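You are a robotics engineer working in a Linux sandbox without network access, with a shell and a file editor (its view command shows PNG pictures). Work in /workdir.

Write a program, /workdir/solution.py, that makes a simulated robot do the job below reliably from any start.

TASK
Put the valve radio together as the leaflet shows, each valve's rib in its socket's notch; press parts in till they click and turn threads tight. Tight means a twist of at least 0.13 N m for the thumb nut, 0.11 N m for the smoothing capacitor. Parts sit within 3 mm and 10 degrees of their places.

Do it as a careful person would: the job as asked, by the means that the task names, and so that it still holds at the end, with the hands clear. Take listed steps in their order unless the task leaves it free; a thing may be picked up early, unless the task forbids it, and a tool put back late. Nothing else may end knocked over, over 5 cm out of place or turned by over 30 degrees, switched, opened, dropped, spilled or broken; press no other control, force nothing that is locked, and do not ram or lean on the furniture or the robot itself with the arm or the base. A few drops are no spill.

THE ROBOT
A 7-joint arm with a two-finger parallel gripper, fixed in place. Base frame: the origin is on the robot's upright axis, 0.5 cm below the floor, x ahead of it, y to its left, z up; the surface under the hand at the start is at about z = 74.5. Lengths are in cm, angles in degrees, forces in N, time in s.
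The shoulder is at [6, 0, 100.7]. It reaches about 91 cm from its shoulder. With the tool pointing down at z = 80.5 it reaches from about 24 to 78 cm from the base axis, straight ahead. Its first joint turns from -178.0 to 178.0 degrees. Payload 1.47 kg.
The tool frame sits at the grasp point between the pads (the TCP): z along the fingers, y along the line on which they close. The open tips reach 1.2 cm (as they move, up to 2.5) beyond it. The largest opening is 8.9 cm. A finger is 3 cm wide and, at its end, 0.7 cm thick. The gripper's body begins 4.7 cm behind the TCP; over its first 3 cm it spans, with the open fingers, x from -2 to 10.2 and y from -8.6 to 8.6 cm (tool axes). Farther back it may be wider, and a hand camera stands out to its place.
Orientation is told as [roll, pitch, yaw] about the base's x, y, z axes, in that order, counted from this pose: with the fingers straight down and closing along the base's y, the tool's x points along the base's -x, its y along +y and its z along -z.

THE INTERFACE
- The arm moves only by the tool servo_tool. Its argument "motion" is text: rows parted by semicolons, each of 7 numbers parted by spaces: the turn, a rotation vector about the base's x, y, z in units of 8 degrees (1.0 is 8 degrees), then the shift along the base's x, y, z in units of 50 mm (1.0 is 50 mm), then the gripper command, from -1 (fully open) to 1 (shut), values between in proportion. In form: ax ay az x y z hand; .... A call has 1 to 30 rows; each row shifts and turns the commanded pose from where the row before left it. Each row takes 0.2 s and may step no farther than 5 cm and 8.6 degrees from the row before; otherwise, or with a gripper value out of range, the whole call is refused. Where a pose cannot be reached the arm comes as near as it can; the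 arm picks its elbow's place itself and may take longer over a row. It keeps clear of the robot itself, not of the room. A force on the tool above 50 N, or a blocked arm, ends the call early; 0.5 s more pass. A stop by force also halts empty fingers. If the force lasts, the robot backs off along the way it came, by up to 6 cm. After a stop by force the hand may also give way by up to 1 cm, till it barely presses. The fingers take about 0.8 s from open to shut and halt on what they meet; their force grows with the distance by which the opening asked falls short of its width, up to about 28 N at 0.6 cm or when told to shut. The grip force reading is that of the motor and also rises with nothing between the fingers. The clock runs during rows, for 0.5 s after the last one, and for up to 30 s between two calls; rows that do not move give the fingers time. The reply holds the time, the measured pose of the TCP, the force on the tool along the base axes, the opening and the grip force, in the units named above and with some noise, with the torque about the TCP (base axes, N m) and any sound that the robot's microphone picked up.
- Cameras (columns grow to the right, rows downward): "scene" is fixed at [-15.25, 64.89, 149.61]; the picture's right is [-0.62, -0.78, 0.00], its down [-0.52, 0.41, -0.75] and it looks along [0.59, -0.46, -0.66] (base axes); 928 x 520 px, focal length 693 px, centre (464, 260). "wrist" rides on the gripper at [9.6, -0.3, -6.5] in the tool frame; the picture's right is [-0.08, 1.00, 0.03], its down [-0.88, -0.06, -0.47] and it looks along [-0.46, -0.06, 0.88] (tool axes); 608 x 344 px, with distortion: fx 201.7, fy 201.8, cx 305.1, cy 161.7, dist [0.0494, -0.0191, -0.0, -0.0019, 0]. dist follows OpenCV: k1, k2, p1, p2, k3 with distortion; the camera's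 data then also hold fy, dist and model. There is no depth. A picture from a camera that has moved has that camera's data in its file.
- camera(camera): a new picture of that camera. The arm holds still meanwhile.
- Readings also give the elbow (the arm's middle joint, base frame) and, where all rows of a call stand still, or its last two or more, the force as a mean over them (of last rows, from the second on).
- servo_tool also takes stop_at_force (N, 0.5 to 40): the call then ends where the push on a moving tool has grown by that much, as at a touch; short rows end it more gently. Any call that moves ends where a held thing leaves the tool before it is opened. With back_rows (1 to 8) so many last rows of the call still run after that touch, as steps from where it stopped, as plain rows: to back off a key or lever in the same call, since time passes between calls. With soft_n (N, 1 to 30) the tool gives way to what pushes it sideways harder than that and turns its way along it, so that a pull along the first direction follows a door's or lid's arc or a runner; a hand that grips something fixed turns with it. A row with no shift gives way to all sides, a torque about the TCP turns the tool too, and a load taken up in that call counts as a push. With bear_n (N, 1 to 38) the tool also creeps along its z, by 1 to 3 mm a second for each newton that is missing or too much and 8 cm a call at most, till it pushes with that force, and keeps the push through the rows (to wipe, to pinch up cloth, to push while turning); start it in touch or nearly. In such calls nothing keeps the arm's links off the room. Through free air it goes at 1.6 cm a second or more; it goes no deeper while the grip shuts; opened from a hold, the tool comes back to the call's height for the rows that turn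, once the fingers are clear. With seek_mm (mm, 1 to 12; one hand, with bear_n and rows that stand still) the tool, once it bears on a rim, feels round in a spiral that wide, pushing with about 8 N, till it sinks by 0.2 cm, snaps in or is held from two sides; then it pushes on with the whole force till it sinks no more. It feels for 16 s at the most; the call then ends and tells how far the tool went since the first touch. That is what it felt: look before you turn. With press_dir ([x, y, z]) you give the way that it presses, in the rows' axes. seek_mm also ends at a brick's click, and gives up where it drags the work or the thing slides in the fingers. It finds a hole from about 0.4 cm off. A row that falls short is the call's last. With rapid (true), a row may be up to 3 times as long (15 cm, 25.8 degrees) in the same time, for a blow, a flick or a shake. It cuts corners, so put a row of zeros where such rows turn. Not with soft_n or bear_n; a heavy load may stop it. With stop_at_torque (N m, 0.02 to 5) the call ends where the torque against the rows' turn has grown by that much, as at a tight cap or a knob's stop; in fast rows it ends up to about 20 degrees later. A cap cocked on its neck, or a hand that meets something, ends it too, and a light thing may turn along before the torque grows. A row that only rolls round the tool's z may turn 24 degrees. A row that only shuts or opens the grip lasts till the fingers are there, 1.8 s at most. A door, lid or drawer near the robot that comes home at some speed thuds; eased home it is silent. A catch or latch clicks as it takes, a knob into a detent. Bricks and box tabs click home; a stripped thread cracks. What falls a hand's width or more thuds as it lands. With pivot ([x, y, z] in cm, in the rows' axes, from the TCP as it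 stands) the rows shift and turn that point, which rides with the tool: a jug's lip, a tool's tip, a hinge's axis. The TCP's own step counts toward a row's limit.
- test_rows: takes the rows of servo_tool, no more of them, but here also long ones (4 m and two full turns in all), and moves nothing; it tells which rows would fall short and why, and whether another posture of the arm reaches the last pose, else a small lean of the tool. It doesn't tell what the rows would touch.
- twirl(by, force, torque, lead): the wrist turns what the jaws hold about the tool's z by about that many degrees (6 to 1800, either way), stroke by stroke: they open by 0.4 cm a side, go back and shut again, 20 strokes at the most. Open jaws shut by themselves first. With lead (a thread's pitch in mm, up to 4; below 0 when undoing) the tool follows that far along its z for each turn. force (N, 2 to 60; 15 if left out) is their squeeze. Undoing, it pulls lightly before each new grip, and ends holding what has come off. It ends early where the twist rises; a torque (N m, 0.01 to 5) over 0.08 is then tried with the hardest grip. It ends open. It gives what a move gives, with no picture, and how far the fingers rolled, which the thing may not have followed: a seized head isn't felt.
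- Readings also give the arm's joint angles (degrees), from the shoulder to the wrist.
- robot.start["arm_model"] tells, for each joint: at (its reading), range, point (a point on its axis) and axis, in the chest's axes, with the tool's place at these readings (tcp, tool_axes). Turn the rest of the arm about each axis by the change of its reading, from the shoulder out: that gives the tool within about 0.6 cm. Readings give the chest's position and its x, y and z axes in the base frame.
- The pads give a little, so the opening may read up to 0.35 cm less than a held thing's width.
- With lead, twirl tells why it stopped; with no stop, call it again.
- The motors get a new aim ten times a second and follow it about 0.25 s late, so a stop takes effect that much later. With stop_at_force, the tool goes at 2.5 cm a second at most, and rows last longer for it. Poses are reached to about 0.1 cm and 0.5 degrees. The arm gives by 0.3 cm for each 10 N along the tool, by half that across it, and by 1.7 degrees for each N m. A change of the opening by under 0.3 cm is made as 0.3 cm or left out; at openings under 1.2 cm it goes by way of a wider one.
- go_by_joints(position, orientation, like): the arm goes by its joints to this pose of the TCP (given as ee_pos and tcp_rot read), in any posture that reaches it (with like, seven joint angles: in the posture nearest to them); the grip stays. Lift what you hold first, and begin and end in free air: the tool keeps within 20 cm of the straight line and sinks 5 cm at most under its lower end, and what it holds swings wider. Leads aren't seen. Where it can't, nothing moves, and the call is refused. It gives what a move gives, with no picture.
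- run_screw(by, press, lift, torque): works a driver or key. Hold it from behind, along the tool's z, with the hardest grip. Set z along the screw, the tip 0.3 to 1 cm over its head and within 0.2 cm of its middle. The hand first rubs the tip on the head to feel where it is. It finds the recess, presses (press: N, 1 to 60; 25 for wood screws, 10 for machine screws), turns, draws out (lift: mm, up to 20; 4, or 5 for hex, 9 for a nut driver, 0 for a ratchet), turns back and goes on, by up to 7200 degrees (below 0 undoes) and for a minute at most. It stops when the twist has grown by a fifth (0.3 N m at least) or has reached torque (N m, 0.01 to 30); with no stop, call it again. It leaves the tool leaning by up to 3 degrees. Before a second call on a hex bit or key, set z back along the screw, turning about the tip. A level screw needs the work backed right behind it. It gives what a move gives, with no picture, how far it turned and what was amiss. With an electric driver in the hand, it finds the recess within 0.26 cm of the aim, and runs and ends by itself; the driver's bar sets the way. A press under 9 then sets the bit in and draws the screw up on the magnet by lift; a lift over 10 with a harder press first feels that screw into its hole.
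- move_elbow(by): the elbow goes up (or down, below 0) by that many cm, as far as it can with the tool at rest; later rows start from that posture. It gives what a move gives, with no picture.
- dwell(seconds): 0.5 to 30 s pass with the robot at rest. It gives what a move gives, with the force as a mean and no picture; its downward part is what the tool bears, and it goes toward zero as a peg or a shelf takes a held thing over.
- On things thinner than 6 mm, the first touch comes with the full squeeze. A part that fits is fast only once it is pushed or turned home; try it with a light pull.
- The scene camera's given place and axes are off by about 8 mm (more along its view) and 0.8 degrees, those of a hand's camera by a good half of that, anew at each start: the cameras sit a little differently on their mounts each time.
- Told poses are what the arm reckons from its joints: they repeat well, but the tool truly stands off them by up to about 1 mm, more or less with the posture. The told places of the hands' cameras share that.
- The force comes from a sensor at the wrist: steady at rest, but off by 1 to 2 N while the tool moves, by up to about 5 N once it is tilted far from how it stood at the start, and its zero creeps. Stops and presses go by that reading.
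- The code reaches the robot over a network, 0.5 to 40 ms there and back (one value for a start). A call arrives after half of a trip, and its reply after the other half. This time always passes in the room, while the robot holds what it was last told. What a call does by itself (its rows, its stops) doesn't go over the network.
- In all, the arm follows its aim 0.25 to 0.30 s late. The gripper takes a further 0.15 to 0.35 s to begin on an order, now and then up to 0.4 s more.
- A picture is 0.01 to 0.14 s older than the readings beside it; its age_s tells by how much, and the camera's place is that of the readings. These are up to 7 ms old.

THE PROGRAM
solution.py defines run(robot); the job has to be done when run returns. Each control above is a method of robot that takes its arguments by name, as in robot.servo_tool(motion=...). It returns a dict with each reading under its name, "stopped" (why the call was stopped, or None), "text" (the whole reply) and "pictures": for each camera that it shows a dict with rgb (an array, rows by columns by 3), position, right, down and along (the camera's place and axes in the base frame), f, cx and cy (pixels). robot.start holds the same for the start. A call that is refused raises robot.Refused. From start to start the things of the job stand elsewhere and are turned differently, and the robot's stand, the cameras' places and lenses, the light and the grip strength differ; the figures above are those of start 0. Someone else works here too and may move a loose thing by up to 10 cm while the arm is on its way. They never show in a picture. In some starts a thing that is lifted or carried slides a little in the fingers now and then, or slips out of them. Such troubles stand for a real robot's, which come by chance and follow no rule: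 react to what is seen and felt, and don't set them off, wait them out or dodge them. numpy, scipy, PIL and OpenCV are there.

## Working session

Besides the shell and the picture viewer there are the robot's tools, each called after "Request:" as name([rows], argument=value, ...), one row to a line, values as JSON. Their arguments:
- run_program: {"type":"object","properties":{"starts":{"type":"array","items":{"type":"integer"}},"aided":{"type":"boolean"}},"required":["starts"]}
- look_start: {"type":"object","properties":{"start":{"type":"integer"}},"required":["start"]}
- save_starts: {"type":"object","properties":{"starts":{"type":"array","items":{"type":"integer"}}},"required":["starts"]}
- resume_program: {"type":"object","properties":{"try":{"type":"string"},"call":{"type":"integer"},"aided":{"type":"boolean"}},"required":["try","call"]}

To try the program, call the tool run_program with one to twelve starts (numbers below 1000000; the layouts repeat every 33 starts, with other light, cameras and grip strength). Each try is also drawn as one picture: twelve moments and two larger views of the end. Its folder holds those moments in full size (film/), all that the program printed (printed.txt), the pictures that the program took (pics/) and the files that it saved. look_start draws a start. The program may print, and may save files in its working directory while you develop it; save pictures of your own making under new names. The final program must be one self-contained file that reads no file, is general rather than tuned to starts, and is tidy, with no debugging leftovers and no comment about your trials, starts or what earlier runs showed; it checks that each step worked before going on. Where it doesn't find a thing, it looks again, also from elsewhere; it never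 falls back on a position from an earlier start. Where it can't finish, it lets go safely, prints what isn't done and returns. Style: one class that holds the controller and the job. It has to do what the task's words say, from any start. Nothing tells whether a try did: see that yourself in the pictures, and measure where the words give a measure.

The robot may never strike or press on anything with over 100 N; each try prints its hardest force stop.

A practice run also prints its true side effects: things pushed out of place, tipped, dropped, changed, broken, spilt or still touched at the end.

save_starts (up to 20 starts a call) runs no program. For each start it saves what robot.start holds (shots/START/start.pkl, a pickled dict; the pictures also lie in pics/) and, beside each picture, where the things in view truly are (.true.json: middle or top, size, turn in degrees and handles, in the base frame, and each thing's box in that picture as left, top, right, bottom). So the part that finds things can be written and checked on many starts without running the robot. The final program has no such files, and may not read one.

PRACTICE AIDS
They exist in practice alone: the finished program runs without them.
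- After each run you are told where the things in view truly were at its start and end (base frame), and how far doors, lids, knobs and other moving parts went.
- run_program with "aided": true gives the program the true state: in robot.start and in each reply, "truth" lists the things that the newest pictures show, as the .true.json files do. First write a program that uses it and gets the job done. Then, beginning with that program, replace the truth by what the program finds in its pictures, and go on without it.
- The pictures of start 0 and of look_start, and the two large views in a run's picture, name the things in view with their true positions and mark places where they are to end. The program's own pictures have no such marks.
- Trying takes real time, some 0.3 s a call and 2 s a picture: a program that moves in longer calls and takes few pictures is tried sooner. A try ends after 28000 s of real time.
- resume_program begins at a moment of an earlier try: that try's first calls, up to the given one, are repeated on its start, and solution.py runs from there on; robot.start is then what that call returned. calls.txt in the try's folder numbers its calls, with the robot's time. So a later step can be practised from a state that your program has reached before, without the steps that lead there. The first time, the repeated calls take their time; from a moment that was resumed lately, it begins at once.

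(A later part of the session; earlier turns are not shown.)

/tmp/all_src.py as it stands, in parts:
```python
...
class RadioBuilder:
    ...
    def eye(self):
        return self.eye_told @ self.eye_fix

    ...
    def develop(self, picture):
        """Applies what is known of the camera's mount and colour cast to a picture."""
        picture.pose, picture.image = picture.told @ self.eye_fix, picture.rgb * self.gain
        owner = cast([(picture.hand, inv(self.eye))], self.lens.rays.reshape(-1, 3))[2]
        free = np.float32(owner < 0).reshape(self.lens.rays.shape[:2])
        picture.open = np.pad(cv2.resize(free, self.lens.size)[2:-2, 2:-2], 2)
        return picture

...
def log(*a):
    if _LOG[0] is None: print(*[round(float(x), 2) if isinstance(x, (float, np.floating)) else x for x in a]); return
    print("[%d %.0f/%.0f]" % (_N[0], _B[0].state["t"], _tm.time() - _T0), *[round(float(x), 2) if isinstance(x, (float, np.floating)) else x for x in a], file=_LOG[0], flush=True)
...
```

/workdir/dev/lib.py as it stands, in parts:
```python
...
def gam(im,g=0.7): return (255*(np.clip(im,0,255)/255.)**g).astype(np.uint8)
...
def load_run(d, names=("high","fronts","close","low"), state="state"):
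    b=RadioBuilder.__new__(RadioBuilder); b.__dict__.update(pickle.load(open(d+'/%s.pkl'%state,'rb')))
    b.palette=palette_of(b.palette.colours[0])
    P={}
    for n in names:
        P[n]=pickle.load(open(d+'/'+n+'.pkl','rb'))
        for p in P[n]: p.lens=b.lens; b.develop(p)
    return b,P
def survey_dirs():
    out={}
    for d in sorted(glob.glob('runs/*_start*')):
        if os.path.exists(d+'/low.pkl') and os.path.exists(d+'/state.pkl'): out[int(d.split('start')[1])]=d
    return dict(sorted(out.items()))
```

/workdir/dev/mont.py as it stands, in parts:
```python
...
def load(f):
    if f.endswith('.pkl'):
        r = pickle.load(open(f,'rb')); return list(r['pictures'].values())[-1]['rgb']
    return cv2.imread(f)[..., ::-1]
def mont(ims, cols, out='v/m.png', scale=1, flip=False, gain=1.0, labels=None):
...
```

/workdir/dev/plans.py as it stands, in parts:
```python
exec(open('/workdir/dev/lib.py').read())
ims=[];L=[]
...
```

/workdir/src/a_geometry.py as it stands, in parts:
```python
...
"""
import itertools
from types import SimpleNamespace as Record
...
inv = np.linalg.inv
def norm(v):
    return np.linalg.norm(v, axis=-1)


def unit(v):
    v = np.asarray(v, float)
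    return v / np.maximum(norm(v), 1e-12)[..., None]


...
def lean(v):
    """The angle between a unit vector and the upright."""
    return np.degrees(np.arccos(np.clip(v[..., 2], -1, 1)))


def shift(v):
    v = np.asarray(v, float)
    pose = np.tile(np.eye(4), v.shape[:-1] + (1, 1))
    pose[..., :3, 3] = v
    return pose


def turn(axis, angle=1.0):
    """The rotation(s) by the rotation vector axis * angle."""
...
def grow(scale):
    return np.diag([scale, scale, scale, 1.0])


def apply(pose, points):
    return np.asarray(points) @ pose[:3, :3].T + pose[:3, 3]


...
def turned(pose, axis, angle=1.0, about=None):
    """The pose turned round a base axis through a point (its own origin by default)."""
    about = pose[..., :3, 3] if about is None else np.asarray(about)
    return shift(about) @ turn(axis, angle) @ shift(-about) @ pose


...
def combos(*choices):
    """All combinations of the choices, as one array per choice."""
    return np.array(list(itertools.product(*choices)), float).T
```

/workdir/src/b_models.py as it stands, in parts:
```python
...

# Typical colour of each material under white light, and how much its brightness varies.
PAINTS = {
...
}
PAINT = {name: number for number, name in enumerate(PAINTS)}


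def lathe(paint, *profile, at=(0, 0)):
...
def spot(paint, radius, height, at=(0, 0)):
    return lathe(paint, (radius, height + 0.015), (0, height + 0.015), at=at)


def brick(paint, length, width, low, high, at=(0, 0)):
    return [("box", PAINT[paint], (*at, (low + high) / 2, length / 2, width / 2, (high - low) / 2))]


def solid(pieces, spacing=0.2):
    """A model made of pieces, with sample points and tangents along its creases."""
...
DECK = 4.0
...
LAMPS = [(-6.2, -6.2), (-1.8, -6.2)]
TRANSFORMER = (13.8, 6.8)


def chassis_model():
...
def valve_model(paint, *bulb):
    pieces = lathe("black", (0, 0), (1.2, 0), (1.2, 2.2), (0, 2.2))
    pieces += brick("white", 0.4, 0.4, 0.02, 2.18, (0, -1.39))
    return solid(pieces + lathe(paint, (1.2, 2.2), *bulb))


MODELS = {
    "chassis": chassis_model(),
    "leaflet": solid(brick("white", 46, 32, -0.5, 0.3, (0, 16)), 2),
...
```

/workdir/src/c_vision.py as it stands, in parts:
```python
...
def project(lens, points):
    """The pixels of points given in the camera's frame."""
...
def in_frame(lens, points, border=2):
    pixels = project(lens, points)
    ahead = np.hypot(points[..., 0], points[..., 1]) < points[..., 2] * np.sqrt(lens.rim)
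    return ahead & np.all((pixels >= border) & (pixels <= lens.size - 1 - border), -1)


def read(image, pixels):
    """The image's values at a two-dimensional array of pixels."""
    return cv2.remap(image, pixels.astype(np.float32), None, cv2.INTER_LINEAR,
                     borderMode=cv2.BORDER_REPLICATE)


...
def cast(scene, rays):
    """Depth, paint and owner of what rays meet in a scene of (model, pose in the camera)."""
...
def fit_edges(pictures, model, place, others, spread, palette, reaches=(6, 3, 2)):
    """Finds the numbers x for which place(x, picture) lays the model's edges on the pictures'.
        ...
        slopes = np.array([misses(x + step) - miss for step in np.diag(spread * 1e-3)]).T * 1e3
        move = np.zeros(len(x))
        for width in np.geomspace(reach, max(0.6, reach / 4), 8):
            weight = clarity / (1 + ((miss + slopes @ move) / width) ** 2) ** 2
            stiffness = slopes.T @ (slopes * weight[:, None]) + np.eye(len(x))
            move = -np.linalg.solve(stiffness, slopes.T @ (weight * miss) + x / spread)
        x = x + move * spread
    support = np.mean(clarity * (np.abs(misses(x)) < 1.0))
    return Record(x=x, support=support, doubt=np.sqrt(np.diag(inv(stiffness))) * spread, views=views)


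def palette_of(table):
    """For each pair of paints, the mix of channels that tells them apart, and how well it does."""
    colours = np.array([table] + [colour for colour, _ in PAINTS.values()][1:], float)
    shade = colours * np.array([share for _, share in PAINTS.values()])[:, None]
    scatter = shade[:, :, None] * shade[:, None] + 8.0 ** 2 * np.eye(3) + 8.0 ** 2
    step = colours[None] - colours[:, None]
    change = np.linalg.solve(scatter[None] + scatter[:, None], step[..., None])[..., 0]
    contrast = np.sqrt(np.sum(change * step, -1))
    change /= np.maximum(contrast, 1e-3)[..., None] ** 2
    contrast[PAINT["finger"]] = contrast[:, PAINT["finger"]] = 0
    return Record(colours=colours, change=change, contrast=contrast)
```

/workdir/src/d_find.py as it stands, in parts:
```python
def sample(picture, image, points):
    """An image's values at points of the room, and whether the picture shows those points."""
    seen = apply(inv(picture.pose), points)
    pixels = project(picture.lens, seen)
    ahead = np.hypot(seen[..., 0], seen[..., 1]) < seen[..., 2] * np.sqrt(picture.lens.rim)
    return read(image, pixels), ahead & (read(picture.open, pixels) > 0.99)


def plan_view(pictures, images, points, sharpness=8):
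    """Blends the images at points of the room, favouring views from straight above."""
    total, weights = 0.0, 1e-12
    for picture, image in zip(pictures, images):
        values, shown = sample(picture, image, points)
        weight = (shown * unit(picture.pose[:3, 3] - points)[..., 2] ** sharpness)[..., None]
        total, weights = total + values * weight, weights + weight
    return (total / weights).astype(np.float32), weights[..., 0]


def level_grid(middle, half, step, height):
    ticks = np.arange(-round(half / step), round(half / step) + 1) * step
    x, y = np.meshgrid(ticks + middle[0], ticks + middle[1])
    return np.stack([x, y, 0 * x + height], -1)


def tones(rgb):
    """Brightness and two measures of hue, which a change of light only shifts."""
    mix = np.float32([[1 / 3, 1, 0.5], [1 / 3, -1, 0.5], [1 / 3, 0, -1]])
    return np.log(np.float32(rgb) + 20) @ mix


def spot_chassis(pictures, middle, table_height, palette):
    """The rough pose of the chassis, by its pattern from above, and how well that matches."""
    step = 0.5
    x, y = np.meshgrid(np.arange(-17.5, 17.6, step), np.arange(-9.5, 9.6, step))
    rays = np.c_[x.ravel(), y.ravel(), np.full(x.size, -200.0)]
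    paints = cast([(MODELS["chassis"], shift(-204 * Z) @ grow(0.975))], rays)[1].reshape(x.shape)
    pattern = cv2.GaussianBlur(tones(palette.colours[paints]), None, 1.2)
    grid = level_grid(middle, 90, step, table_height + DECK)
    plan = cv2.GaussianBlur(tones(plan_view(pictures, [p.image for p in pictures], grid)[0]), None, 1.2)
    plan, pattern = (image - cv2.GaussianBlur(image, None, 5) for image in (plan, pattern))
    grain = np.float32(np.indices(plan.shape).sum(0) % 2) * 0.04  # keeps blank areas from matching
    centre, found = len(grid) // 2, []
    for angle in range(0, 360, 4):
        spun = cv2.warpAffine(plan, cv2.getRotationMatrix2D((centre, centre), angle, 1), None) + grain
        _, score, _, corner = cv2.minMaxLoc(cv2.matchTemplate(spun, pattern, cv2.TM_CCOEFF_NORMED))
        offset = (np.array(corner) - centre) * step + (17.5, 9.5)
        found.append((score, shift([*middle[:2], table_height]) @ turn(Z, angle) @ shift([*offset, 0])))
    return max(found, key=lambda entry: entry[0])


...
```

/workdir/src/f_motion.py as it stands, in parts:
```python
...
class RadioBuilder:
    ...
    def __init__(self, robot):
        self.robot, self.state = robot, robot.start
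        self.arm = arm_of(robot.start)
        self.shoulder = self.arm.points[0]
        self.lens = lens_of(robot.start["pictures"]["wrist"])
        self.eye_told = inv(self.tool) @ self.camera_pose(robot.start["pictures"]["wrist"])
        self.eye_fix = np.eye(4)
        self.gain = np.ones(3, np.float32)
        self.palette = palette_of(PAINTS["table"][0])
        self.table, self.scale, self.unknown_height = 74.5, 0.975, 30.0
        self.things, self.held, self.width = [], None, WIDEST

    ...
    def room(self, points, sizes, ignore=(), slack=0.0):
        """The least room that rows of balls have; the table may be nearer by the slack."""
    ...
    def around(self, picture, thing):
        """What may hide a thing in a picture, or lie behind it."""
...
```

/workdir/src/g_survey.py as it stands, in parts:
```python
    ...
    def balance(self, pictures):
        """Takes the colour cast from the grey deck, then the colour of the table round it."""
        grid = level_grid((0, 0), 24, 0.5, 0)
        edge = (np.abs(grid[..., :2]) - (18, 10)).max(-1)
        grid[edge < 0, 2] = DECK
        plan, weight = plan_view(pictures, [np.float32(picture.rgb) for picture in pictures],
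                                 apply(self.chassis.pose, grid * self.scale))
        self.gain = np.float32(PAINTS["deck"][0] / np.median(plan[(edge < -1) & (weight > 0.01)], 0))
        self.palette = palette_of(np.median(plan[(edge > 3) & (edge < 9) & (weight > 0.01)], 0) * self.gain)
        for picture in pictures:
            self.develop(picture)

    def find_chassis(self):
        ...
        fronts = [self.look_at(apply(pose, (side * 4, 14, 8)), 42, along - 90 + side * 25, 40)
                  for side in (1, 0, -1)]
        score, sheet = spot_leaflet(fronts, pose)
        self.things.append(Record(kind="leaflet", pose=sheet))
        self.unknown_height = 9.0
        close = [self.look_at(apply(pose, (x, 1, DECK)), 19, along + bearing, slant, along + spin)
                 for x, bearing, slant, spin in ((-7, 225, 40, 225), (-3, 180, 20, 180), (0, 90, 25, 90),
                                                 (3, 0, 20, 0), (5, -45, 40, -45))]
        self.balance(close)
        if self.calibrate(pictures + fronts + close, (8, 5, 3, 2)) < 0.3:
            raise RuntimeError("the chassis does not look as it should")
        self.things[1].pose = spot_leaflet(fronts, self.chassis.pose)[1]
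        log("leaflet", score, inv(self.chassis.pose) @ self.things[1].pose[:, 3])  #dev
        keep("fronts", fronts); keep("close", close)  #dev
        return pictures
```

View /workdir/v/m.png

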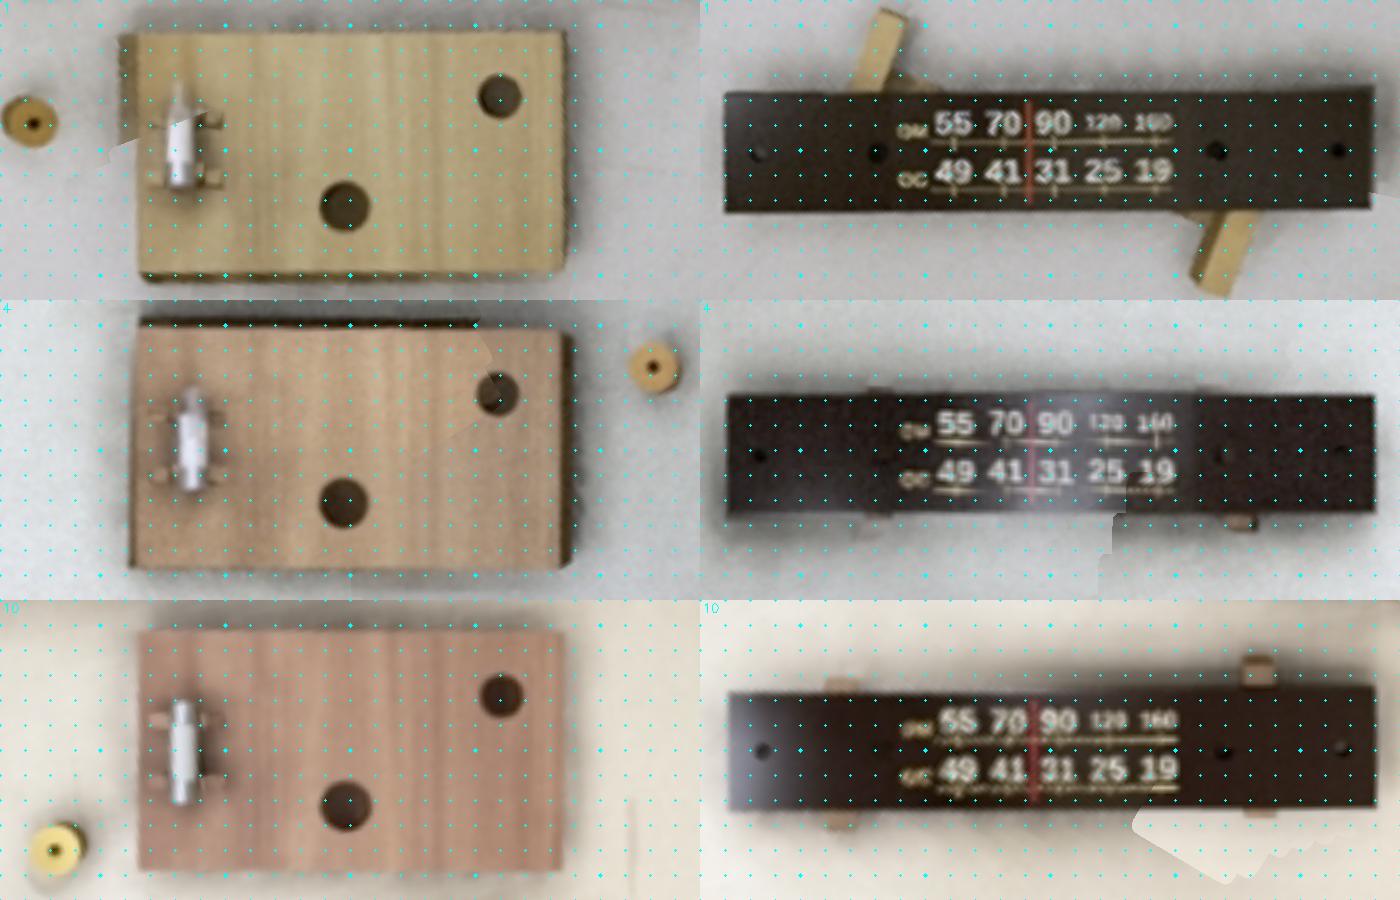

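```bash
cd /workdir && python3 - <<'EOF'
import re
s=open('src/b_models.py').read()
a=s.index('# Typical colour'); b=s.index('PAINT = {')
s=s[:a]+'''# Each material's colour under white light, and how much its brightness and its hue vary.
PAINTS = {
    "table": ((190, 185, 170), 0.20, 0.04),
    "deck": ((120, 120, 120), 0.25, 0.05),
    "black": ((22, 22, 20), 0.35, 0.15),
    "brown": ((35, 25, 22), 0.40, 0.15),
    "white": ((205, 205, 210), 0.15, 0.06),
    "slate": ((100, 103, 115), 0.20, 0.08),
    "grey": ((85, 90, 100), 0.25, 0.08),
    "red": ((160, 40, 35), 0.30, 0.22),
    "gold": ((165, 130, 30), 0.35, 0.15),
    "brass": ((180, 140, 60), 0.40, 0.15),
    "copper": ((185, 105, 45), 0.40, 0.16),
    "blue": ((50, 95, 180), 0.30, 0.20),
    "green": ((42, 100, 60), 0.35, 0.18),
    "cream": ((205, 200, 178), 0.20, 0.07),
    "steel": ((175, 175, 180), 0.30, 0.06),
    "glass": ((135, 135, 135), 0.35, 0.10),
    "wood": ((175, 145, 100), 0.20, 0.11),
    "finger": ((15, 15, 15), 0.50, 0.10),
}
'''+s[b:]
s=s.replace('''    pieces += brick("white", 0.4, 0.4, 0.02, 2.18, (0, -1.39))
''','')
s=s.replace('''TRANSFORMER = (13.8, 6.8)
''','''TRANSFORMER = (13.8, 6.8)
BLOCK_TOP, BLOCK_HOLES = 1.5, {"capacitor": (6.0, 2.2), "plug": (-0.2, -2.2)}
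''')
s=s.replace('''MODELS = {
''','''def block_model():
    pieces = brick("wood", 17, 9.6, 0, BLOCK_TOP)
    pieces += spot("brown", 0.87, BLOCK_TOP, BLOCK_HOLES["capacitor"])
    pieces += spot("brown", 1.0, BLOCK_TOP, BLOCK_HOLES["plug"])
    for side in (-1.2, 1.2):
        pieces += brick("wood", 2.6, 0.6, BLOCK_TOP, 2.4, (-6.5, side))
    return solid(pieces, 0.4)


def dial_model():
    pieces = brick("brown", 26, 4.8, 0, 0.5)
    return solid(pieces, 0.4)


MODELS = {
    "block": block_model(),
    "dial": dial_model(),
''')
s+='''
KIT = ["block", "dial", "grey", "grey", "red", "gold", "clear", "shield", "shield", "can", "can",
       "capacitor", "fuse", "plug", "nut", "nut", "knob", "knob"]
# How far each part's axis leans from the upright when the part lies on its side.
LYING = {"grey": 88.6, "red": 87, "gold": 89, "clear": 84, "can": 90, "capacitor": 90, "fuse": 90,
         "plug": 97}


def resting(kind, tilt):
    """A part's pose when it rests at that tilt, its middle over the origin."""
    model, pose = MODELS[kind], turn(X, tilt)
    return shift([*-apply(pose, model.middle)[:2], -apply(pose, model.points)[:, 2].min()]) @ pose
'''
open('src/b_models.py','w').write(s)

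s=open('src/c_vision.py').read()
s=s.replace('''def palette_of(table):''','''def palette_of(colours):''').replace('''    colours = np.array([table] + [colour for colour, _ in PAINTS.values()][1:], float)
    shade = colours * np.array([share for _, share in PAINTS.values()])[:, None]
''','''    spread = np.array([(light, hue, 1.3 * hue) for _, light, hue in PAINTS.values()])
    shade = colours * spread[:, :1]
''').replace("Record(colours=colours, change","Record(colours=colours, spread=spread, change").replace("> 1.6)","> 1.1)")
s=s.replace("    return Record(x=x, support=support, doubt","    return Record(x=x, support=support, doubt")
open('src/c_vision.py','w').write(s)
s=open('src/b_models.py').read()
s=s.replace('''enumerate(PAINTS)}
''','''enumerate(PAINTS)}
COLOURS = np.array([paint[0] for paint in PAINTS.values()], float)
''')
open('src/b_models.py','w').write(s)
s=open('src/f_motion.py').read().replace('palette_of(PAINTS["table"][0])','palette_of(COLOURS)'); open('src/f_motion.py','w').write(s)
s=open('src/g_survey.py').read().replace('''        self.palette = palette_of(np.median(plan[(edge > 3) & (edge < 9) & (weight > 0.01)], 0) * self.gain)
''','''        table = np.median(plan[(edge > 3) & (edge < 9) & (weight > 0.01)], 0) * self.gain
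        self.palette = palette_of(np.vstack([table, COLOURS[1:]]))
'''); open('src/g_survey.py','w').write(s)
s=open('dev/lib.py').read().replace("palette_of(b.palette.colours[0])","palette_of(np.vstack([b.palette.colours[0],COLOURS[1:]]))")
s+='''
NAMES={'round shield':'shield','dial plate':'dial','grey radio valve':'grey','red radio valve':'red','gold radio valve':'gold','clear radio valve':'clear','square coil can':'can','cream knob':'knob','thumb nut':'nut','smoothing capacitor':'capacitor','voltage link':'plug','cartridge fuse':'fuse','parts block':'block','radio chassis':'chassis'}
def truth_of(s):
    out=[]
    for f in glob.glob('shots/%d/pics/*.true.json'%(s%33)):
        for t in json.load(open(f))['things']:
            t['kind']=NAMES.get(t['name'],t['name'])
            if not any(t['centre']==o['centre'] for o in out): out.append(t)
    return out
'''
open('dev/lib.py','w').write(s)
EOF
cat >> src/d_find.py <<'EOF'
def likeness(tone, palette, paint):
    """How surely colours, given as tones, belong to a paint rather than to the table."""
    def density(number):
        miss = (tone - tones(palette.colours[number])) / np.float32(palette.spread[number])
        return np.exp(-0.5 * np.einsum("...c,...c", miss, miss))

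    own = density(paint)
    return own / (own + 0.7 * density(PAINT["table"]) + 0.03)


def stencils(kind, pose, step, palette):
    """For each telling paint of a resting part: its height, and its patch against its surround."""
    model = MODELS[kind]
    grid = level_grid((0, 0), norm(model.high - model.middle) + 1, step, -300)
    depth, paints, _ = cast([(model, shift(-300 * Z) @ pose)], grid.reshape(-1, 3))
    heights, paints = 300 * (1 - depth.reshape(grid.shape[:2])), paints.reshape(grid.shape[:2])
    for paint in np.unique(paints[paints > 0]):
        patch = paints == paint
        away = ndimage.distance_transform_edt(~patch) * step
        ring = (away > 0.35) & (away < 1.1)
        rim = patch & ~ndimage.binary_erosion(patch)
        weight = min(1, patch.sum() * step ** 2) * np.clip(palette.contrast[0, paint] / 2, 0.2, 1)
        yield paint, heights[rim].mean(), np.float32(patch / patch.sum() - ring / ring.sum()), weight


def propose(kind, rest, layer, grid, allowed, palette, count):
    """The likeliest poses of a part; layer(paint, height) gives that paint's likeness on the grid."""
    step = grid[0, 1, 0] - grid[0, 0, 0]
    parts = list(stencils(kind, rest, step, palette))
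    plain = lean(rest[:3, 2] / norm(rest[:3, 2])) < 5 and not len(MODELS[kind].box)
    angles = np.arange(0, 360, 360 if plain else 6 if kind in ("dial", "block") else 15)
    scores = np.zeros((len(angles),) + grid.shape[:2], np.float32)
    for paint, height, stencil, weight in parts:
        for score, angle in zip(scores, angles):
            spin = cv2.getRotationMatrix2D((len(stencil) // 2,) * 2, -float(angle), 1)
            match = cv2.filter2D(layer(paint, round(height / 0.7) * 0.7), -1,
                                 cv2.warpAffine(stencil, spin, None))
            score += np.log(np.maximum(match, 0) + 0.1) * weight / sum(part[3] for part in parts)
    best = (np.exp(scores.max(0)) - 0.1) * allowed
    peaks = np.argwhere((best == ndimage.maximum_filter(best, int(5 / step))) & (best > 0.1))
    for row, column in sorted(peaks, key=lambda at: -best[tuple(at)])[:count]:
        pose = shift(grid[row, column]) @ turn(Z, angles[scores[:, row, column].argmax()]) @ rest
        yield best[row, column], pose


def colours_seen(pictures, model, pose, others):
    """The paints that a model and the table round it should show, and the colours seen there."""
    paints, colours = [], []
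    across = np.linspace(-1.1, 1.1, 30) * norm(model.high - model.middle)
    for picture, scene in zip(pictures, others):
        seen = inv(picture.pose) @ pose
        rays = apply(seen, model.middle) + combos(across, across, [0]).T
        _, paint, owner = cast([(model, seen)] + scene, rays)
        keep = in_frame(picture.lens, rays) & (owner <= 0)
        paints.append(paint[keep])
        colours.append(read(picture.image, project(picture.lens, rays)[None])[0, keep])
    return np.concatenate(paints), np.concatenate(colours)


EOF
cat > src/h_parts.py <<'EOF'
    def refine(self, thing, pictures, reaches=(6, 4, 3, 2), spread=(1, 1, 0.15, 2, 2, 12)):
        """A thing's pose as the pictures show it, with a grade from 0 to 1 for how well it fits."""
        model, size = MODELS[thing.kind], grow(self.scale)
        middle = apply(thing.pose @ size, model.middle)
        pictures = [p for p in pictures if sample(p, p.open, middle[None, None])[1].all()]
        pictures = sorted(pictures, key=lambda p: norm(p.pose[:3, 3] - middle))[:4]
        if not pictures:
            return Record(kind=thing.kind, pose=thing.pose, grade=0.0)
        others = [self.around(picture, thing) for picture in pictures]

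        def moved(x):
            return shift(x[:3]) @ turned(thing.pose, x[3:], about=middle)

        paints, colours = colours_seen(pictures, model, thing.pose @ size, others)
        local = self.palette.colours.copy()
        for paint in np.unique(paints):
            local[paint] = 0.3 * local[paint] + 0.7 * np.median(colours[paints == paint], 0)
        fit = fit_edges(pictures, model, lambda x, picture: inv(picture.pose) @ moved(x) @ size,
                        others, spread, palette_of(local), reaches)
        paints, colours = colours_seen(pictures, model, moved(fit.x) @ size, others)
        likes = [likeness(tones(colours[paints == paint]), self.palette, paint).mean()
                 for paint in np.unique(paints)
                 if self.palette.contrast[0, paint] > 2 and np.mean(paints == paint) > 0.01]
        grade = fit.support * np.mean(likes or [0.6])
        result = Record(kind=thing.kind, pose=moved(fit.x), grade=grade)
        result.fit, result.paints, result.colours = fit, paints, colours  #dev
        return result

    def middle(self, thing):
        return apply(thing.pose, MODELS[thing.kind].middle * self.scale)

    def map_table(self, pictures):
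        """Notes how far each point of the plan lies inside the table's edge."""
        self.plan = level_grid(self.chassis.pose[:2, 3], 75, 0.5, self.table)
        image = plan_view(pictures, [picture.image for picture in pictures], self.plan, 16)[0]
        miss = (tones(cv2.blur(image, (3, 3))) - tones(self.palette.colours[0])) / (0.4, 0.09, 0.11)
        self.bare = ndimage.binary_opening(norm(miss) < 1, iterations=3)
        labels = ndimage.label(self.bare)[0]
        self.bare = labels == np.bincount(labels[labels > 0]).argmax()
        hull = cv2.convexHull(cv2.findNonZero(np.uint8(self.bare)))
        top = cv2.fillConvexPoly(np.zeros(self.bare.shape, np.uint8), hull, 1)
        self.inland = 0.5 * (ndimage.distance_transform_edt(top) - ndimage.distance_transform_edt(1 - top))

    def on_plan(self, values, points):
        at = (points - self.plan[0, 0]) / 0.5
        return ndimage.map_coordinates(values, [at[..., 1], at[..., 0]], order=1, mode="nearest")

    def candidates(self, kinds, pictures, middle, half):
        """Graded guesses at where loose parts of these kinds lie, round a point of the table."""
        grid = level_grid(middle, half, 0.3, self.table)
        shades = [tones(picture.image) for picture in pictures]

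        @functools.cache
        def layer(paint, height):
            maps = [likeness(shade, self.palette, paint) for shade in shades]
            return plan_view(pictures, maps, grid + height * Z, 12)[0]

        inland = self.on_plan(self.inland, grid) > -1.5
        free = self.room((grid + Z).reshape(-1, 1, 3), 0.0, slack=99).reshape(inland.shape) > 0.5
        grounds = [(0.0, inland & free)]
        for thing in self.things:
            if thing.kind == "block":
                local = np.abs(apply(inv(thing.pose), grid)[..., :2])
                grounds.append((BLOCK_TOP, np.all(local < (8.5, 4.8), -1)))
        found = []
        for kind, (ground, allowed) in itertools.product(set(kinds), grounds):
            for tilt in ([0] if kind != "fuse" else []) + [LYING[kind]] if kind in LYING else [0]:
                lift = {"dial": 1.27, "fuse": 0.5 * (ground > 0)}.get(kind, 0)
                lift -= 0.85 * (ground > 0 and tilt == 0 and kind in BLOCK_HOLES)
                rest = grow(self.scale) @ shift((ground + lift) * Z) @ resting(kind, tilt)
                for score, pose in propose(kind, rest, layer, grid, allowed, self.palette,
                                           kinds.count(kind) + 2 * (ground == 0)):
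                    guess = self.refine(Record(kind=kind, pose=pose @ grow(1 / self.scale)), pictures)
                    guess.score = score
                    found.append(guess)
        return found

EOF
sed -i 's/^import itertools/import functools\nimport itertools/' src/a_geometry.py
python3 - <<'EOF'
s=open('/workdir/src/d_find.py').read()
s=s.replace('''        weight = (shown * unit(picture.pose[:3, 3] - points)[..., 2] ** sharpness)[..., None]
        total, weights = total + values * weight, weights + weight
    return (total / weights).astype(np.float32), weights[..., 0]''','''        weight = shown * unit(picture.pose[:3, 3] - points)[..., 2] ** sharpness
        total, weights = total + values.T * weight.T, weights + weight
    return np.ascontiguousarray((total / weights.T).T, np.float32), weights''')
open('/workdir/src/d_find.py','w').write(s)
EOF
cat > dev/det.py <<'EOF'
exec(open('/workdir/dev/lib.py').read())
D=survey_dirs()
for s in map(int,sys.argv[1:]):
    b,P=load_run(D[s]); T=truth_of(s); t0=time.time(); b.unknown_height=0
    b.map_table(P['low'])
    allc=[]
    for kinds in (KIT[:2],KIT[2:]):
        C=b.candidates(kinds,P['low'],b.chassis.pose[:3,3],62)
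        C.sort(key=lambda c:-c.grade*c.score); need=list(kinds)
        for c in C:
            d=min([norm(b.middle(c)-t['centre']) for t in T if t['kind']==c.kind] or [-1])
            take=c.kind in need and all(norm((b.middle(c)-b.middle(o))[:2])>2.5 for o in b.things if o.kind!='block')
            if take: need.remove(c.kind); b.things.append(c)
            if take or c.grade*c.score>0.15: print(s,'*' if take else ' ',c.kind,'lean %.0f score %.2f sup %.2f grade %.2f err %.2f'%(lean(c.pose[:3,2]),c.score,c.fit.support,c.grade,d))
        print('missing',need,time.time()-t0)
EOF
python3 dev/det.py 0
```

```text
0 * block lean 0 score 0.65 sup 0.84 grade 0.72 err -1.00
0 * dial lean 1 score 0.47 sup 0.88 grade 0.63 err 0.11
missing [] 2.48237943649292
0 * red lean 88 score 0.60 sup 0.98 grade 0.78 err 0.19
0 * knob lean 1 score 0.60 sup 1.00 grade 0.77 err 0.17
0 * shield lean 1 score 0.79 sup 0.75 grade 0.58 err 0.08
0 * shield lean 1 score 0.82 sup 0.74 grade 0.54 err 0.10
0 * can lean 92 score 0.64 sup 0.84 grade 0.66 err 0.12
0 * grey lean 89 score 0.54 sup 0.92 grade 0.73 err 0.08
0 * grey lean 89 score 0.50 sup 0.93 grade 0.73 err 0.12
0 * knob lean 1 score 0.67 sup 0.67 grade 0.48 err 0.13
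0 * gold lean 89 score 0.49 sup 0.94 grade 0.63 err 0.09
0 * fuse lean 91 score 0.39 sup 0.73 grade 0.70 err -1.00
0   fuse lean 89 score 0.60 sup 0.61 grade 0.44 err -1.00
0 * clear lean 84 score 0.43 sup 0.77 grade 0.60 err 0.14
0   grey lean 86 score 0.50 sup 0.56 grade 0.45 err 15.35
0 * capacitor lean 98 score 0.46 sup 0.68 grade 0.41 err 0.09
0 * nut lean 1 score 0.57 sup 0.93 grade 0.31 err 0.08
0   can lean 95 score 0.53 sup 0.43 grade 0.32 err 34.44
0 * plug lean 2 score 0.57 sup 0.47 grade 0.25 err -1.00
0 * nut lean 0 score 0.49 sup 0.78 grade 0.27 err 0.13
0 * can lean 89 score 0.43 sup 0.53 grade 0.27 err 0.73
missing [] 21.48106861114502
```

View /workdir/v/m.png

```text
The path /workdir/v/m.png does not exist. Please provide a valid path.
```

```bash
cd /workdir && sed -i 's/^        C.sort/        C=[c for c in C if hasattr(c,"fit")]; C.sort/' dev/det.py && python3 dev/det.py >/dev/null; cat > dev/colstats.py <<'EOF'
exec(open('/workdir/dev/lib.py').read())
R=pickle.load(open('/tmp/det.pkl','rb')); names=list(PAINTS)
from collections import defaultdict
S=defaultdict(list)
for out in R:
    for c in out:
        if c.take and c.err<0.3 and c.sup>0.4:
            for p in np.unique(c.paints):
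                if p and (c.paints==p).sum()>5: S[(names[p],c.kind)].append(c.colours[c.paints==p])
for k,v in sorted(S.items()):
    m=np.array([np.median(tones(c),0) for c in v]); a=np.concatenate([tones(c) for c in v]); q=np.percentile(a,[16,84],axis=0)
    print('%-7s%-10s'%k,len(v),np.median([np.median(c,0) for c in v],0).round(),'tone',np.median(a,0),'sd',(q[1]-q[0])/2,'min',m.min(0),'max',m.max(0))
for s,d in survey_dirs().items(): print(s,pickle.load(open(d+'/state.pkl','rb'))['palette'].colours[0].round(),end='')
EOF
python3 dev/colstats.py
```

```text
black  clear      10 [41. 38. 32.] tone [4.01 0.05 0.11] sd [0.44 0.07 0.17] min [3.69 0.01 0.03] max [4.24 0.08 0.17]
black  gold       13 [42. 36. 27.] tone [4.   0.07 0.17] sd [0.46 0.07 0.19] min [3.71 0.03 0.08] max [4.28 0.11 0.26]
black  grey       24 [41. 38. 32.] tone [4.07 0.05 0.11] sd [0.46 0.06 0.18] min [3.84 0.02 0.03] max [4.27 0.08 0.18]
black  nut        22 [74. 55. 14.] tone [4.2  0.26 0.83] sd [0.44 0.11 0.18] min [3.87 0.16 0.67] max [4.69 0.48 1.  ]
black  red        13 [42. 35. 30.] tone [4.   0.08 0.17] sd [0.42 0.08 0.16] min [3.68 0.04 0.11] max [4.33 0.12 0.2 ]
black  shield     26 [23. 20. 14.] tone [3.67 0.02 0.09] sd [0.63 0.04 0.11] min [ 3.24 -0.01  0.01] max [4.01 0.08 0.28]
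blue   capacitor  12 [ 48.  79. 138.] tone [ 4.6  -0.32 -0.62] sd [0.3  0.13 0.17] min [ 4.43 -0.45 -0.73] max [ 4.72 -0.22 -0.53]
brass  knob       26 [167. 139.  91.] tone [4.99 0.14 0.45] sd [0.34 0.08 0.23] min [4.48 0.06 0.21] max [5.45 0.25 0.78]
brass  nut        22 [132. 107.  67.] tone [4.79 0.17 0.5 ] sd [0.45 0.09 0.19] min [4.5  0.08 0.38] max [5.35 0.29 0.65]
brass  plug       2 [60. 63. 48.] tone [4.34 0.05 0.18] sd [0.2  0.09 0.1 ] min [4.18 0.03 0.18] max [4.45 0.09 0.21]
brown  block      12 [40. 30. 15.] tone [3.85 0.21 0.43] sd [0.38 0.07 0.14] min [ 3.68 -0.11  0.27] max [4.03 0.34 0.59]
brown  can        24 [41. 27. 20.] tone [3.89 0.2  0.25] sd [0.43 0.15 0.16] min [3.73 0.12 0.13] max [4.33 0.3  0.31]
brown  dial       11 [51. 45. 39.] tone [4.14 0.09 0.17] sd [0.59 0.08 0.16] min [3.93 0.06 0.07] max [4.4  0.16 0.28]
copper can        24 [125.  73.  36.] tone [4.52 0.44 0.7 ] sd [0.38 0.13 0.19] min [4.23 0.31 0.53] max [4.89 0.59 1.  ]
cream  knob       26 [181. 174. 158.] tone [5.2  0.03 0.1 ] sd [0.35 0.03 0.08] min [5.05 0.01 0.02] max [5.51 0.05 0.17]
glass  clear      10 [120. 120. 118.] tone [ 4.92 -0.    0.01] sd [0.32 0.02 0.05] min [ 4.8  -0.02 -0.04] max [5.05 0.02 0.05]
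gold   gold       13 [126. 102.  39.] tone [4.6  0.18 0.84] sd [0.3  0.06 0.19] min [4.45 0.12 0.59] max [4.67 0.26 1.14]
green  plug       8 [53. 86. 57.] tone [ 4.43 -0.27  0.14] sd [0.48 0.2  0.13] min [ 4.26 -0.35  0.05] max [ 4.53 -0.22  0.21]
grey   grey       24 [84. 86. 94.] tone [ 4.68 -0.02 -0.07] sd [0.25 0.02 0.05] min [ 4.51 -0.04 -0.11] max [ 4.89 -0.   -0.05]
red    red        13 [127.  44.  31.] tone [4.39 0.84 0.57] sd [0.25 0.17 0.22] min [4.18 0.76 0.25] max [4.48 1.03 0.8 ]
steel  capacitor  12 [105. 105. 102.] tone [4.83 0.01 0.01] sd [0.31 0.04 0.12] min [ 4.63 -0.   -0.03] max [4.97 0.03 0.06]
steel  fuse       12 [144. 137. 137.] tone [ 5.08  0.03 -0.  ] sd [0.38 0.06 0.13] min [ 4.99 -0.02 -0.04] max [5.37 0.04 0.05]
steel  shield     26 [129. 126. 112.] tone [4.96 0.02 0.08] sd [0.26 0.03 0.1 ] min [ 4.76 -0.02 -0.08] max [5.14 0.05 0.16]
white  fuse       12 [193. 194. 202.] tone [ 5.36  0.01 -0.03] sd [0.27 0.03 0.07] min [ 5.19 -0.02 -0.08] max [ 5.42  0.02 -0.01]
wood   block      12 [151. 126. 101.] tone [4.94 0.16 0.31] sd [0.16 0.05 0.06] min [4.82 0.1  0.24] max [5.1  0.24 0.41]
0 [149. 149. 122.]1 [161. 158. 156.]2 [149. 153. 143.]3 [171. 172. 157.]4 [175. 175. 171.]5 [169. 167. 157.]6 [171. 173. 171.]7 [153. 146. 148.]8 [136. 129. 120.]9 [159. 161. 135.]10 [187. 177. 165.]11 [131. 122. 109.]12 [144. 129. 123.]19 [149. 136. 121.]Traceback (most recent call last):
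  File "/workdir/dev/det.py", line 29, in <module>
    mont(ims,len(KIT),labels=L)
    ~~~~^^^^^^^^^^^^^^^^^^^^^^^
  File "/workdir/dev/mont.py", line 9, in mont
    if im.ndim==2: im=np.repeat(im[...,None],3,2)
       ^^^^^^^
AttributeError: 'NoneType' object has no attribute 'ndim'
```

View /workdir/v/m.png

```text
The path /workdir/v/m.png does not exist. Please provide a valid path.
```

```bash
cd /workdir && python3 - <<'EOF'
s=open('src/b_models.py').read()
a=s.index("# Each material's colour"); b=s.index('PAINT = {')
s=s[:a]+'''# Each material's colour under white light, and how much its brightness and its two hues vary.
PAINTS = {
    "table": (165, 163, 155, 0.20, 0.04, 0.06),
    "deck": (120, 120, 120, 0.25, 0.04, 0.06),
    "black": (32, 30, 26, 0.40, 0.09, 0.18),
    "brown": (38, 28, 23, 0.42, 0.15, 0.18),
    "white": (198, 198, 205, 0.20, 0.04, 0.07),
    "slate": (100, 103, 115, 0.20, 0.04, 0.07),
    "grey": (84, 86, 95, 0.25, 0.04, 0.06),
    "red": (132, 43, 31, 0.28, 0.18, 0.24),
    "gold": (134, 108, 36, 0.32, 0.08, 0.22),
    "brass": (165, 130, 66, 0.42, 0.10, 0.20),
    "copper": (138, 78, 36, 0.38, 0.14, 0.20),
    "blue": (48, 82, 145, 0.30, 0.15, 0.18),
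    "green": (48, 92, 58, 0.40, 0.18, 0.14),
    "cream": (198, 190, 170, 0.22, 0.04, 0.08),
    "steel": (170, 170, 174, 0.30, 0.04, 0.09),
    "glass": (120, 120, 118, 0.35, 0.04, 0.06),
    "wood": (153, 127, 98, 0.18, 0.07, 0.09),
    "mixed": (60, 60, 60, 1.00, 0.50, 0.50),
}
'''+s[b:]
s=s.replace("COLOURS = np.array([paint[0] for paint in PAINTS.values()], float)","COLOURS, SPREADS = np.hsplit(np.float32(list(PAINTS.values())), 2)")
s=s.replace('''    pieces = brick("brown", 26, 4.8, 0, 0.5)
''','''    pieces = brick("brown", 26, 4.8, 0, 0.5) + brick("mixed", 12, 3.8, 0.4, 0.51)
''')
open('src/b_models.py','w').write(s)
s=open('src/c_vision.py').read()
s=s.replace('''    spread = np.array([(light, hue, 1.3 * hue) for _, light, hue in PAINTS.values()])
    shade = colours * spread[:, :1]''','''    shade = colours * SPREADS[:, :1]''').replace("spread=spread, change","change").replace('"finger"','"mixed"')
open('src/c_vision.py','w').write(s)
s=open('src/e_arm.py').read().replace('"finger"','"mixed"'); open('src/e_arm.py','w').write(s)
s=open('src/d_find.py').read().replace("np.float32(palette.spread[number])","SPREADS[number]").replace("paints[paints > 0]",'paints[(paints > 0) & (paints != PAINT["mixed"])]')
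s=s.replace('''def spot_chassis(''','''def commonest(colours):
    """The colour that most of the colours are near to."""
    colours = colours[::len(colours) // 600 + 1]
    shades = tones(colours) / (0.2, 0.03, 0.04)
    near = norm(shades[:, None] - shades) < 1
    return np.median(colours[near[near.sum(1).argmax()]], 0)


def spot_chassis(''')
open('src/d_find.py','w').write(s)
s=open('src/g_survey.py').read()
a=s.index("        grid = level_grid((0, 0), 24"); b=s.index("        self.palette = palette_of")
s=s[:a]+'''        grid = level_grid((0, 0), 40, 0.5, 0)
        edge = (np.abs(grid[..., :2]) - (18, 10)).max(-1)
        grid[edge < 0, 2] = DECK
        plan, weight = plan_view(pictures, [np.float32(picture.rgb) for picture in pictures],
                                 apply(self.chassis.pose, grid * self.scale))
        self.gain = COLOURS[PAINT["deck"]] / np.median(plan[(edge < -1) & (weight > 0.01)], 0)
        beside = (edge > 3) & (np.abs(grid[..., 1] - 5) < 15) & (weight > 0.001)
        table = commonest(cv2.blur(plan, (3, 3))[beside]) * self.gain
'''+s[b:]
s=s.replace("self.balance(close)","self.balance(pictures + close)")
open('src/g_survey.py','w').write(s)
s=open('src/h_parts.py').read().replace("grid + height * Z, 12)","grid + height * Z, 2 if \"dial\" in kinds else 12)")
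open('src/h_parts.py','w').write(s)
s=open('dev/det.py').read().replace("b.map_table(","b.balance(P['high']+P['close']); [b.develop(p) for p in P['low']]; b.map_table(").replace("c.im if c else","c.im if c and c.im is not None else")
open('dev/det.py','w').write(s)
EOF
rm -f v/m.png; python3 dev/det.py
```

```text
1 missing [] bad [('capacitor', 0.8, 0.7, 0.68), ('knob', 57.5, 0.17, 0.06)] weak [('knob', 0.17, 0.06)] 18
0 missing [] bad [('gold', 0.5, 0.48, 0.43), ('can', 0.7, 0.43, 0.34), ('clear', 92.3, 0.48, 0.15)] weak [('clear', 0.48, 0.15)] 21
2 missing [] bad [('can', 0.8, 0.55, 0.49), ('knob', 26.9, 0.21, 0.09), ('nut', 61.9, 0.5, 0.0)] weak [('knob', 0.21, 0.09), ('nut', 0.5, 0.0)] 17
3 missing [] bad [('dial', 14.6, 0.34, 0.18)] weak [('dial', 0.34, 0.18)] 20
4 missing [] bad [('capacitor', 0.8, 0.68, 0.67)] weak [] 18
5 missing [] bad [] weak [] 19
6 missing [] bad [('clear', 58.5, 0.42, 0.3)] weak [] 19
7 missing [] bad [] weak [] 18
8 missing [] bad [('clear', 0.3, 0.45, 0.9)] weak [] 17
9 missing [] bad [('grey', 74.5, 0.45, 0.61), ('nut', 20.1, 0.56, 0.2)] weak [('block', 0.26, 0.17), ('nut', 0.56, 0.2)] 20
10 missing [] bad [('clear', 1.1, 0.5, 0.41), ('knob', 63.5, 0.25, 0.11), ('knob', 70.0, 0.26, 0.08)] weak [('knob', 0.25, 0.11), ('knob', 0.26, 0.08)] 15
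11 missing [] bad [('dial', 1.1, 0.36, 0.6), ('clear', 26.0, 0.45, 0.11)] weak [('clear', 0.45, 0.11)] 19
12 missing [] bad [('dial', 19.6, 0.31, 0.05), ('clear', 54.3, 0.42, 0.43), ('grey', 1.4, 0.62, 0.18), ('grey', 0.7, 0.47, 0.24)] weak [('dial', 0.31, 0.05), ('grey', 0.62, 0.18), ('grey', 0.47, 0.24)] 21
19 missing [] bad [] weak [] 19
```

View /workdir/v/m.png

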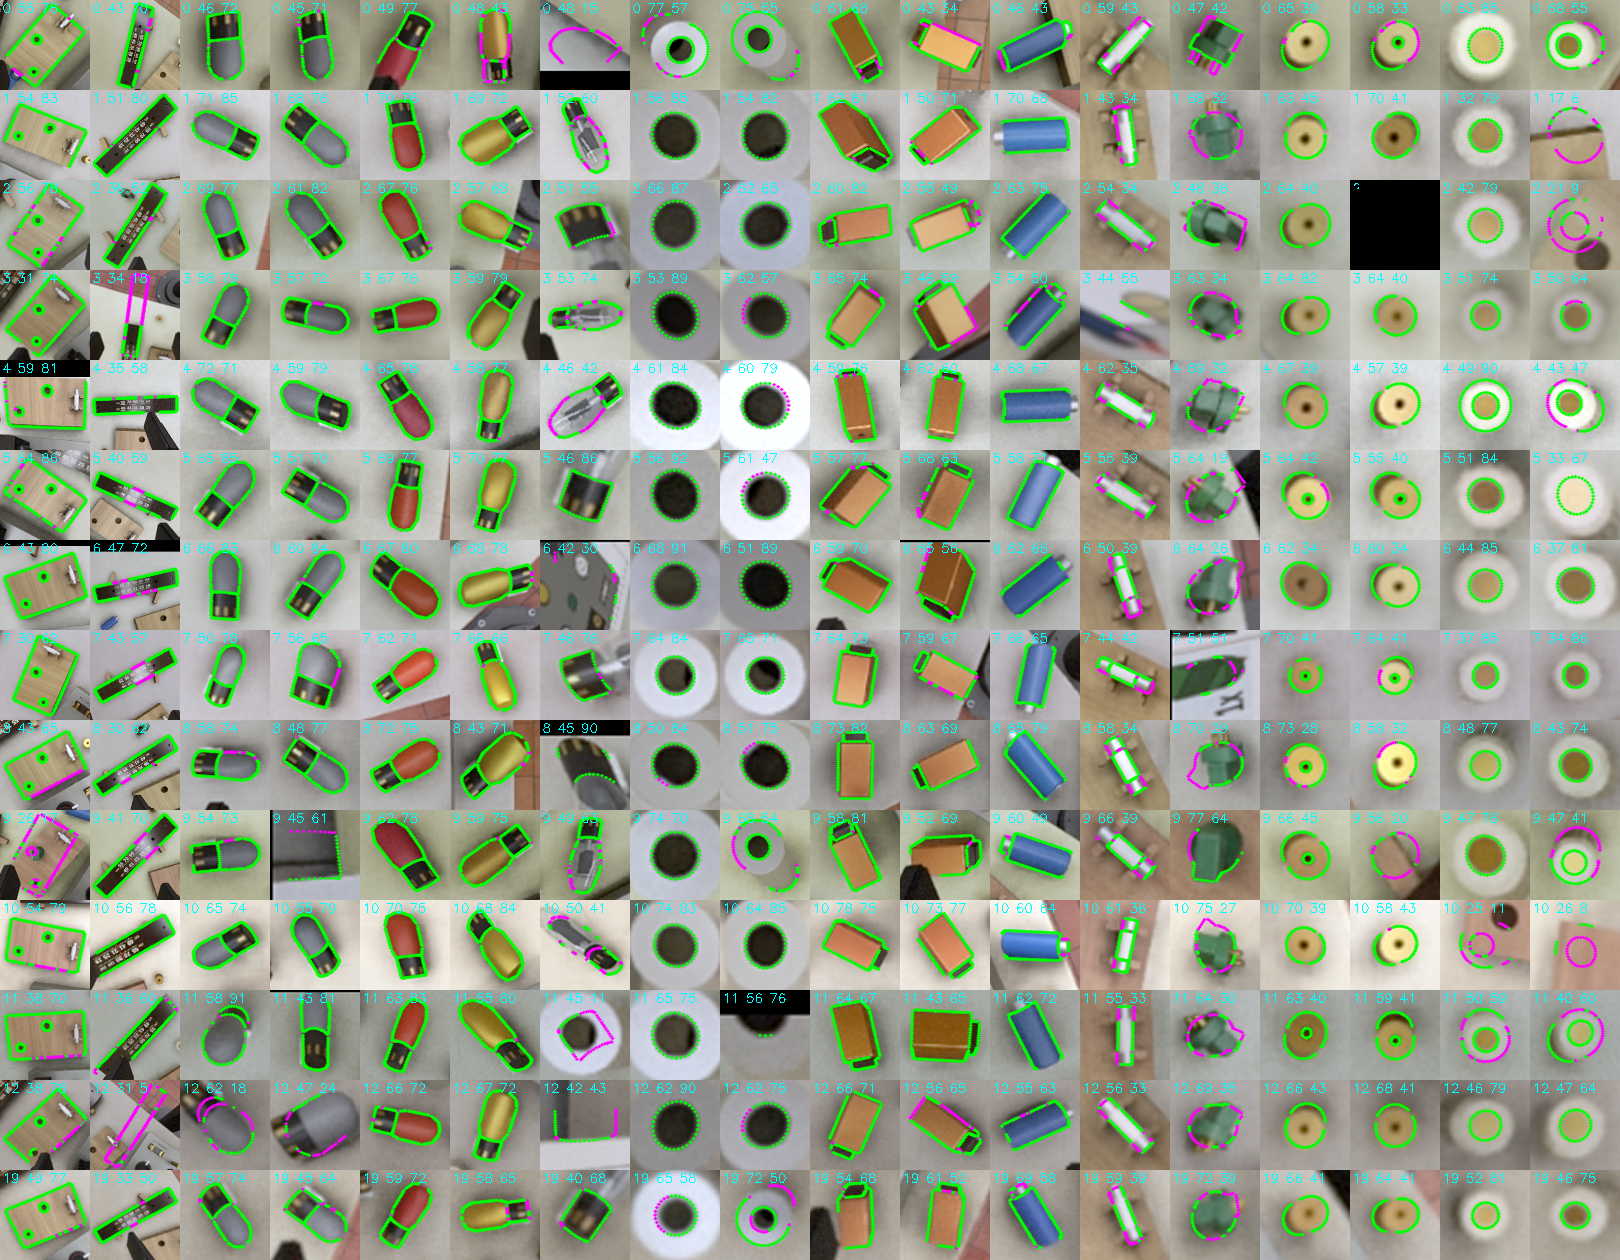

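```bash
cd /workdir && cat dev/crop.py | head -20; cat > /tmp/a.py <<'EOF'
exec(open('/workdir/dev/lib.py').read())
d='runs/007_start23'; ims=[]
for k,h in (('plug',36),('clear',70),('fuse',45),('cap',60)):
    for i in range(4):
        w=pickle.load(open(f'{d}/{k}_{i}.pkl','rb'))['pictures']['wrist']
        ims.append((k,h,w))
out=[]
C=pickle.load(open(d+'/calib.pkl','rb'))
for j in range(0,16,4):
    A=np.zeros((3,3));B=np.zeros(3)
    for k,h,w in ims[j:j+4]:
        a=np.array(w['along']);M=np.eye(3)-np.outer(a,a);A+=M;B+=M@w['position']
    for k,h,w in ims[j:j+4]:
        h=h*1.3; c=(w['cx'],w['cy']); sc=170/h
        out.append(cv2.warpAffine(gam(w['rgb']),np.array([[sc,0,170-c[0]*sc],[0,sc,170-c[1]*sc]]),(340,300),flags=cv2.INTER_CUBIC))
mont(out,4)
EOF
rm -f v/m.png; python3 /tmp/a.py
```

```text
from base0 import *
from mont import mont
def lookat(c, P, half, n=300, up=(0,0,1)):
    """virtual pinhole view aimed at P, spanning +-half cm"""
    P=np.array(P,float); d=unit(P-c.p); r=np.cross(d,up); r=unit(r) if np.linalg.norm(r)>0.05 else c.R[0]; dn=np.cross(d,r)
    g=np.linspace(-half,half,n); G=P+g[None,:,None]*r+g[:,None,None]*dn
    uv=c.proj(G).astype(np.float32)
    return cv2.remap(c.rgb,uv[...,0],uv[...,1],cv2.INTER_CUBIC)
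def gam(im,g=0.7): return (255*(im/255.)**g).astype(np.uint8)
def L(f): return Cam(pickle.load(open(f,'rb'))['pictures']['wrist'])
def calibrated(d):
    C=pickle.load(open(d+'/calib.pkl','rb')); out={}
    for k,(p,R) in C.items():
        c=L(f'{d}/{k}.pkl'); c.p=p; c.R=R; out[k]=c
    return out
def samp(c,G):
    uv=c.proj(G).astype(np.float32); q=(G-c.p)@c.R.T
    im=cv2.remap(c.rgb,uv[...,0],uv[...,1],cv2.INTER_CUBIC).astype(np.float32)
    bad=(q[...,2]<0.45*np.linalg.norm(q,axis=-1))|(uv[...,0]<1)|(uv[...,0]>606)|(uv[...,1]<1)|(uv[...,1]>240)
    im[bad]=np.nan; return im
```

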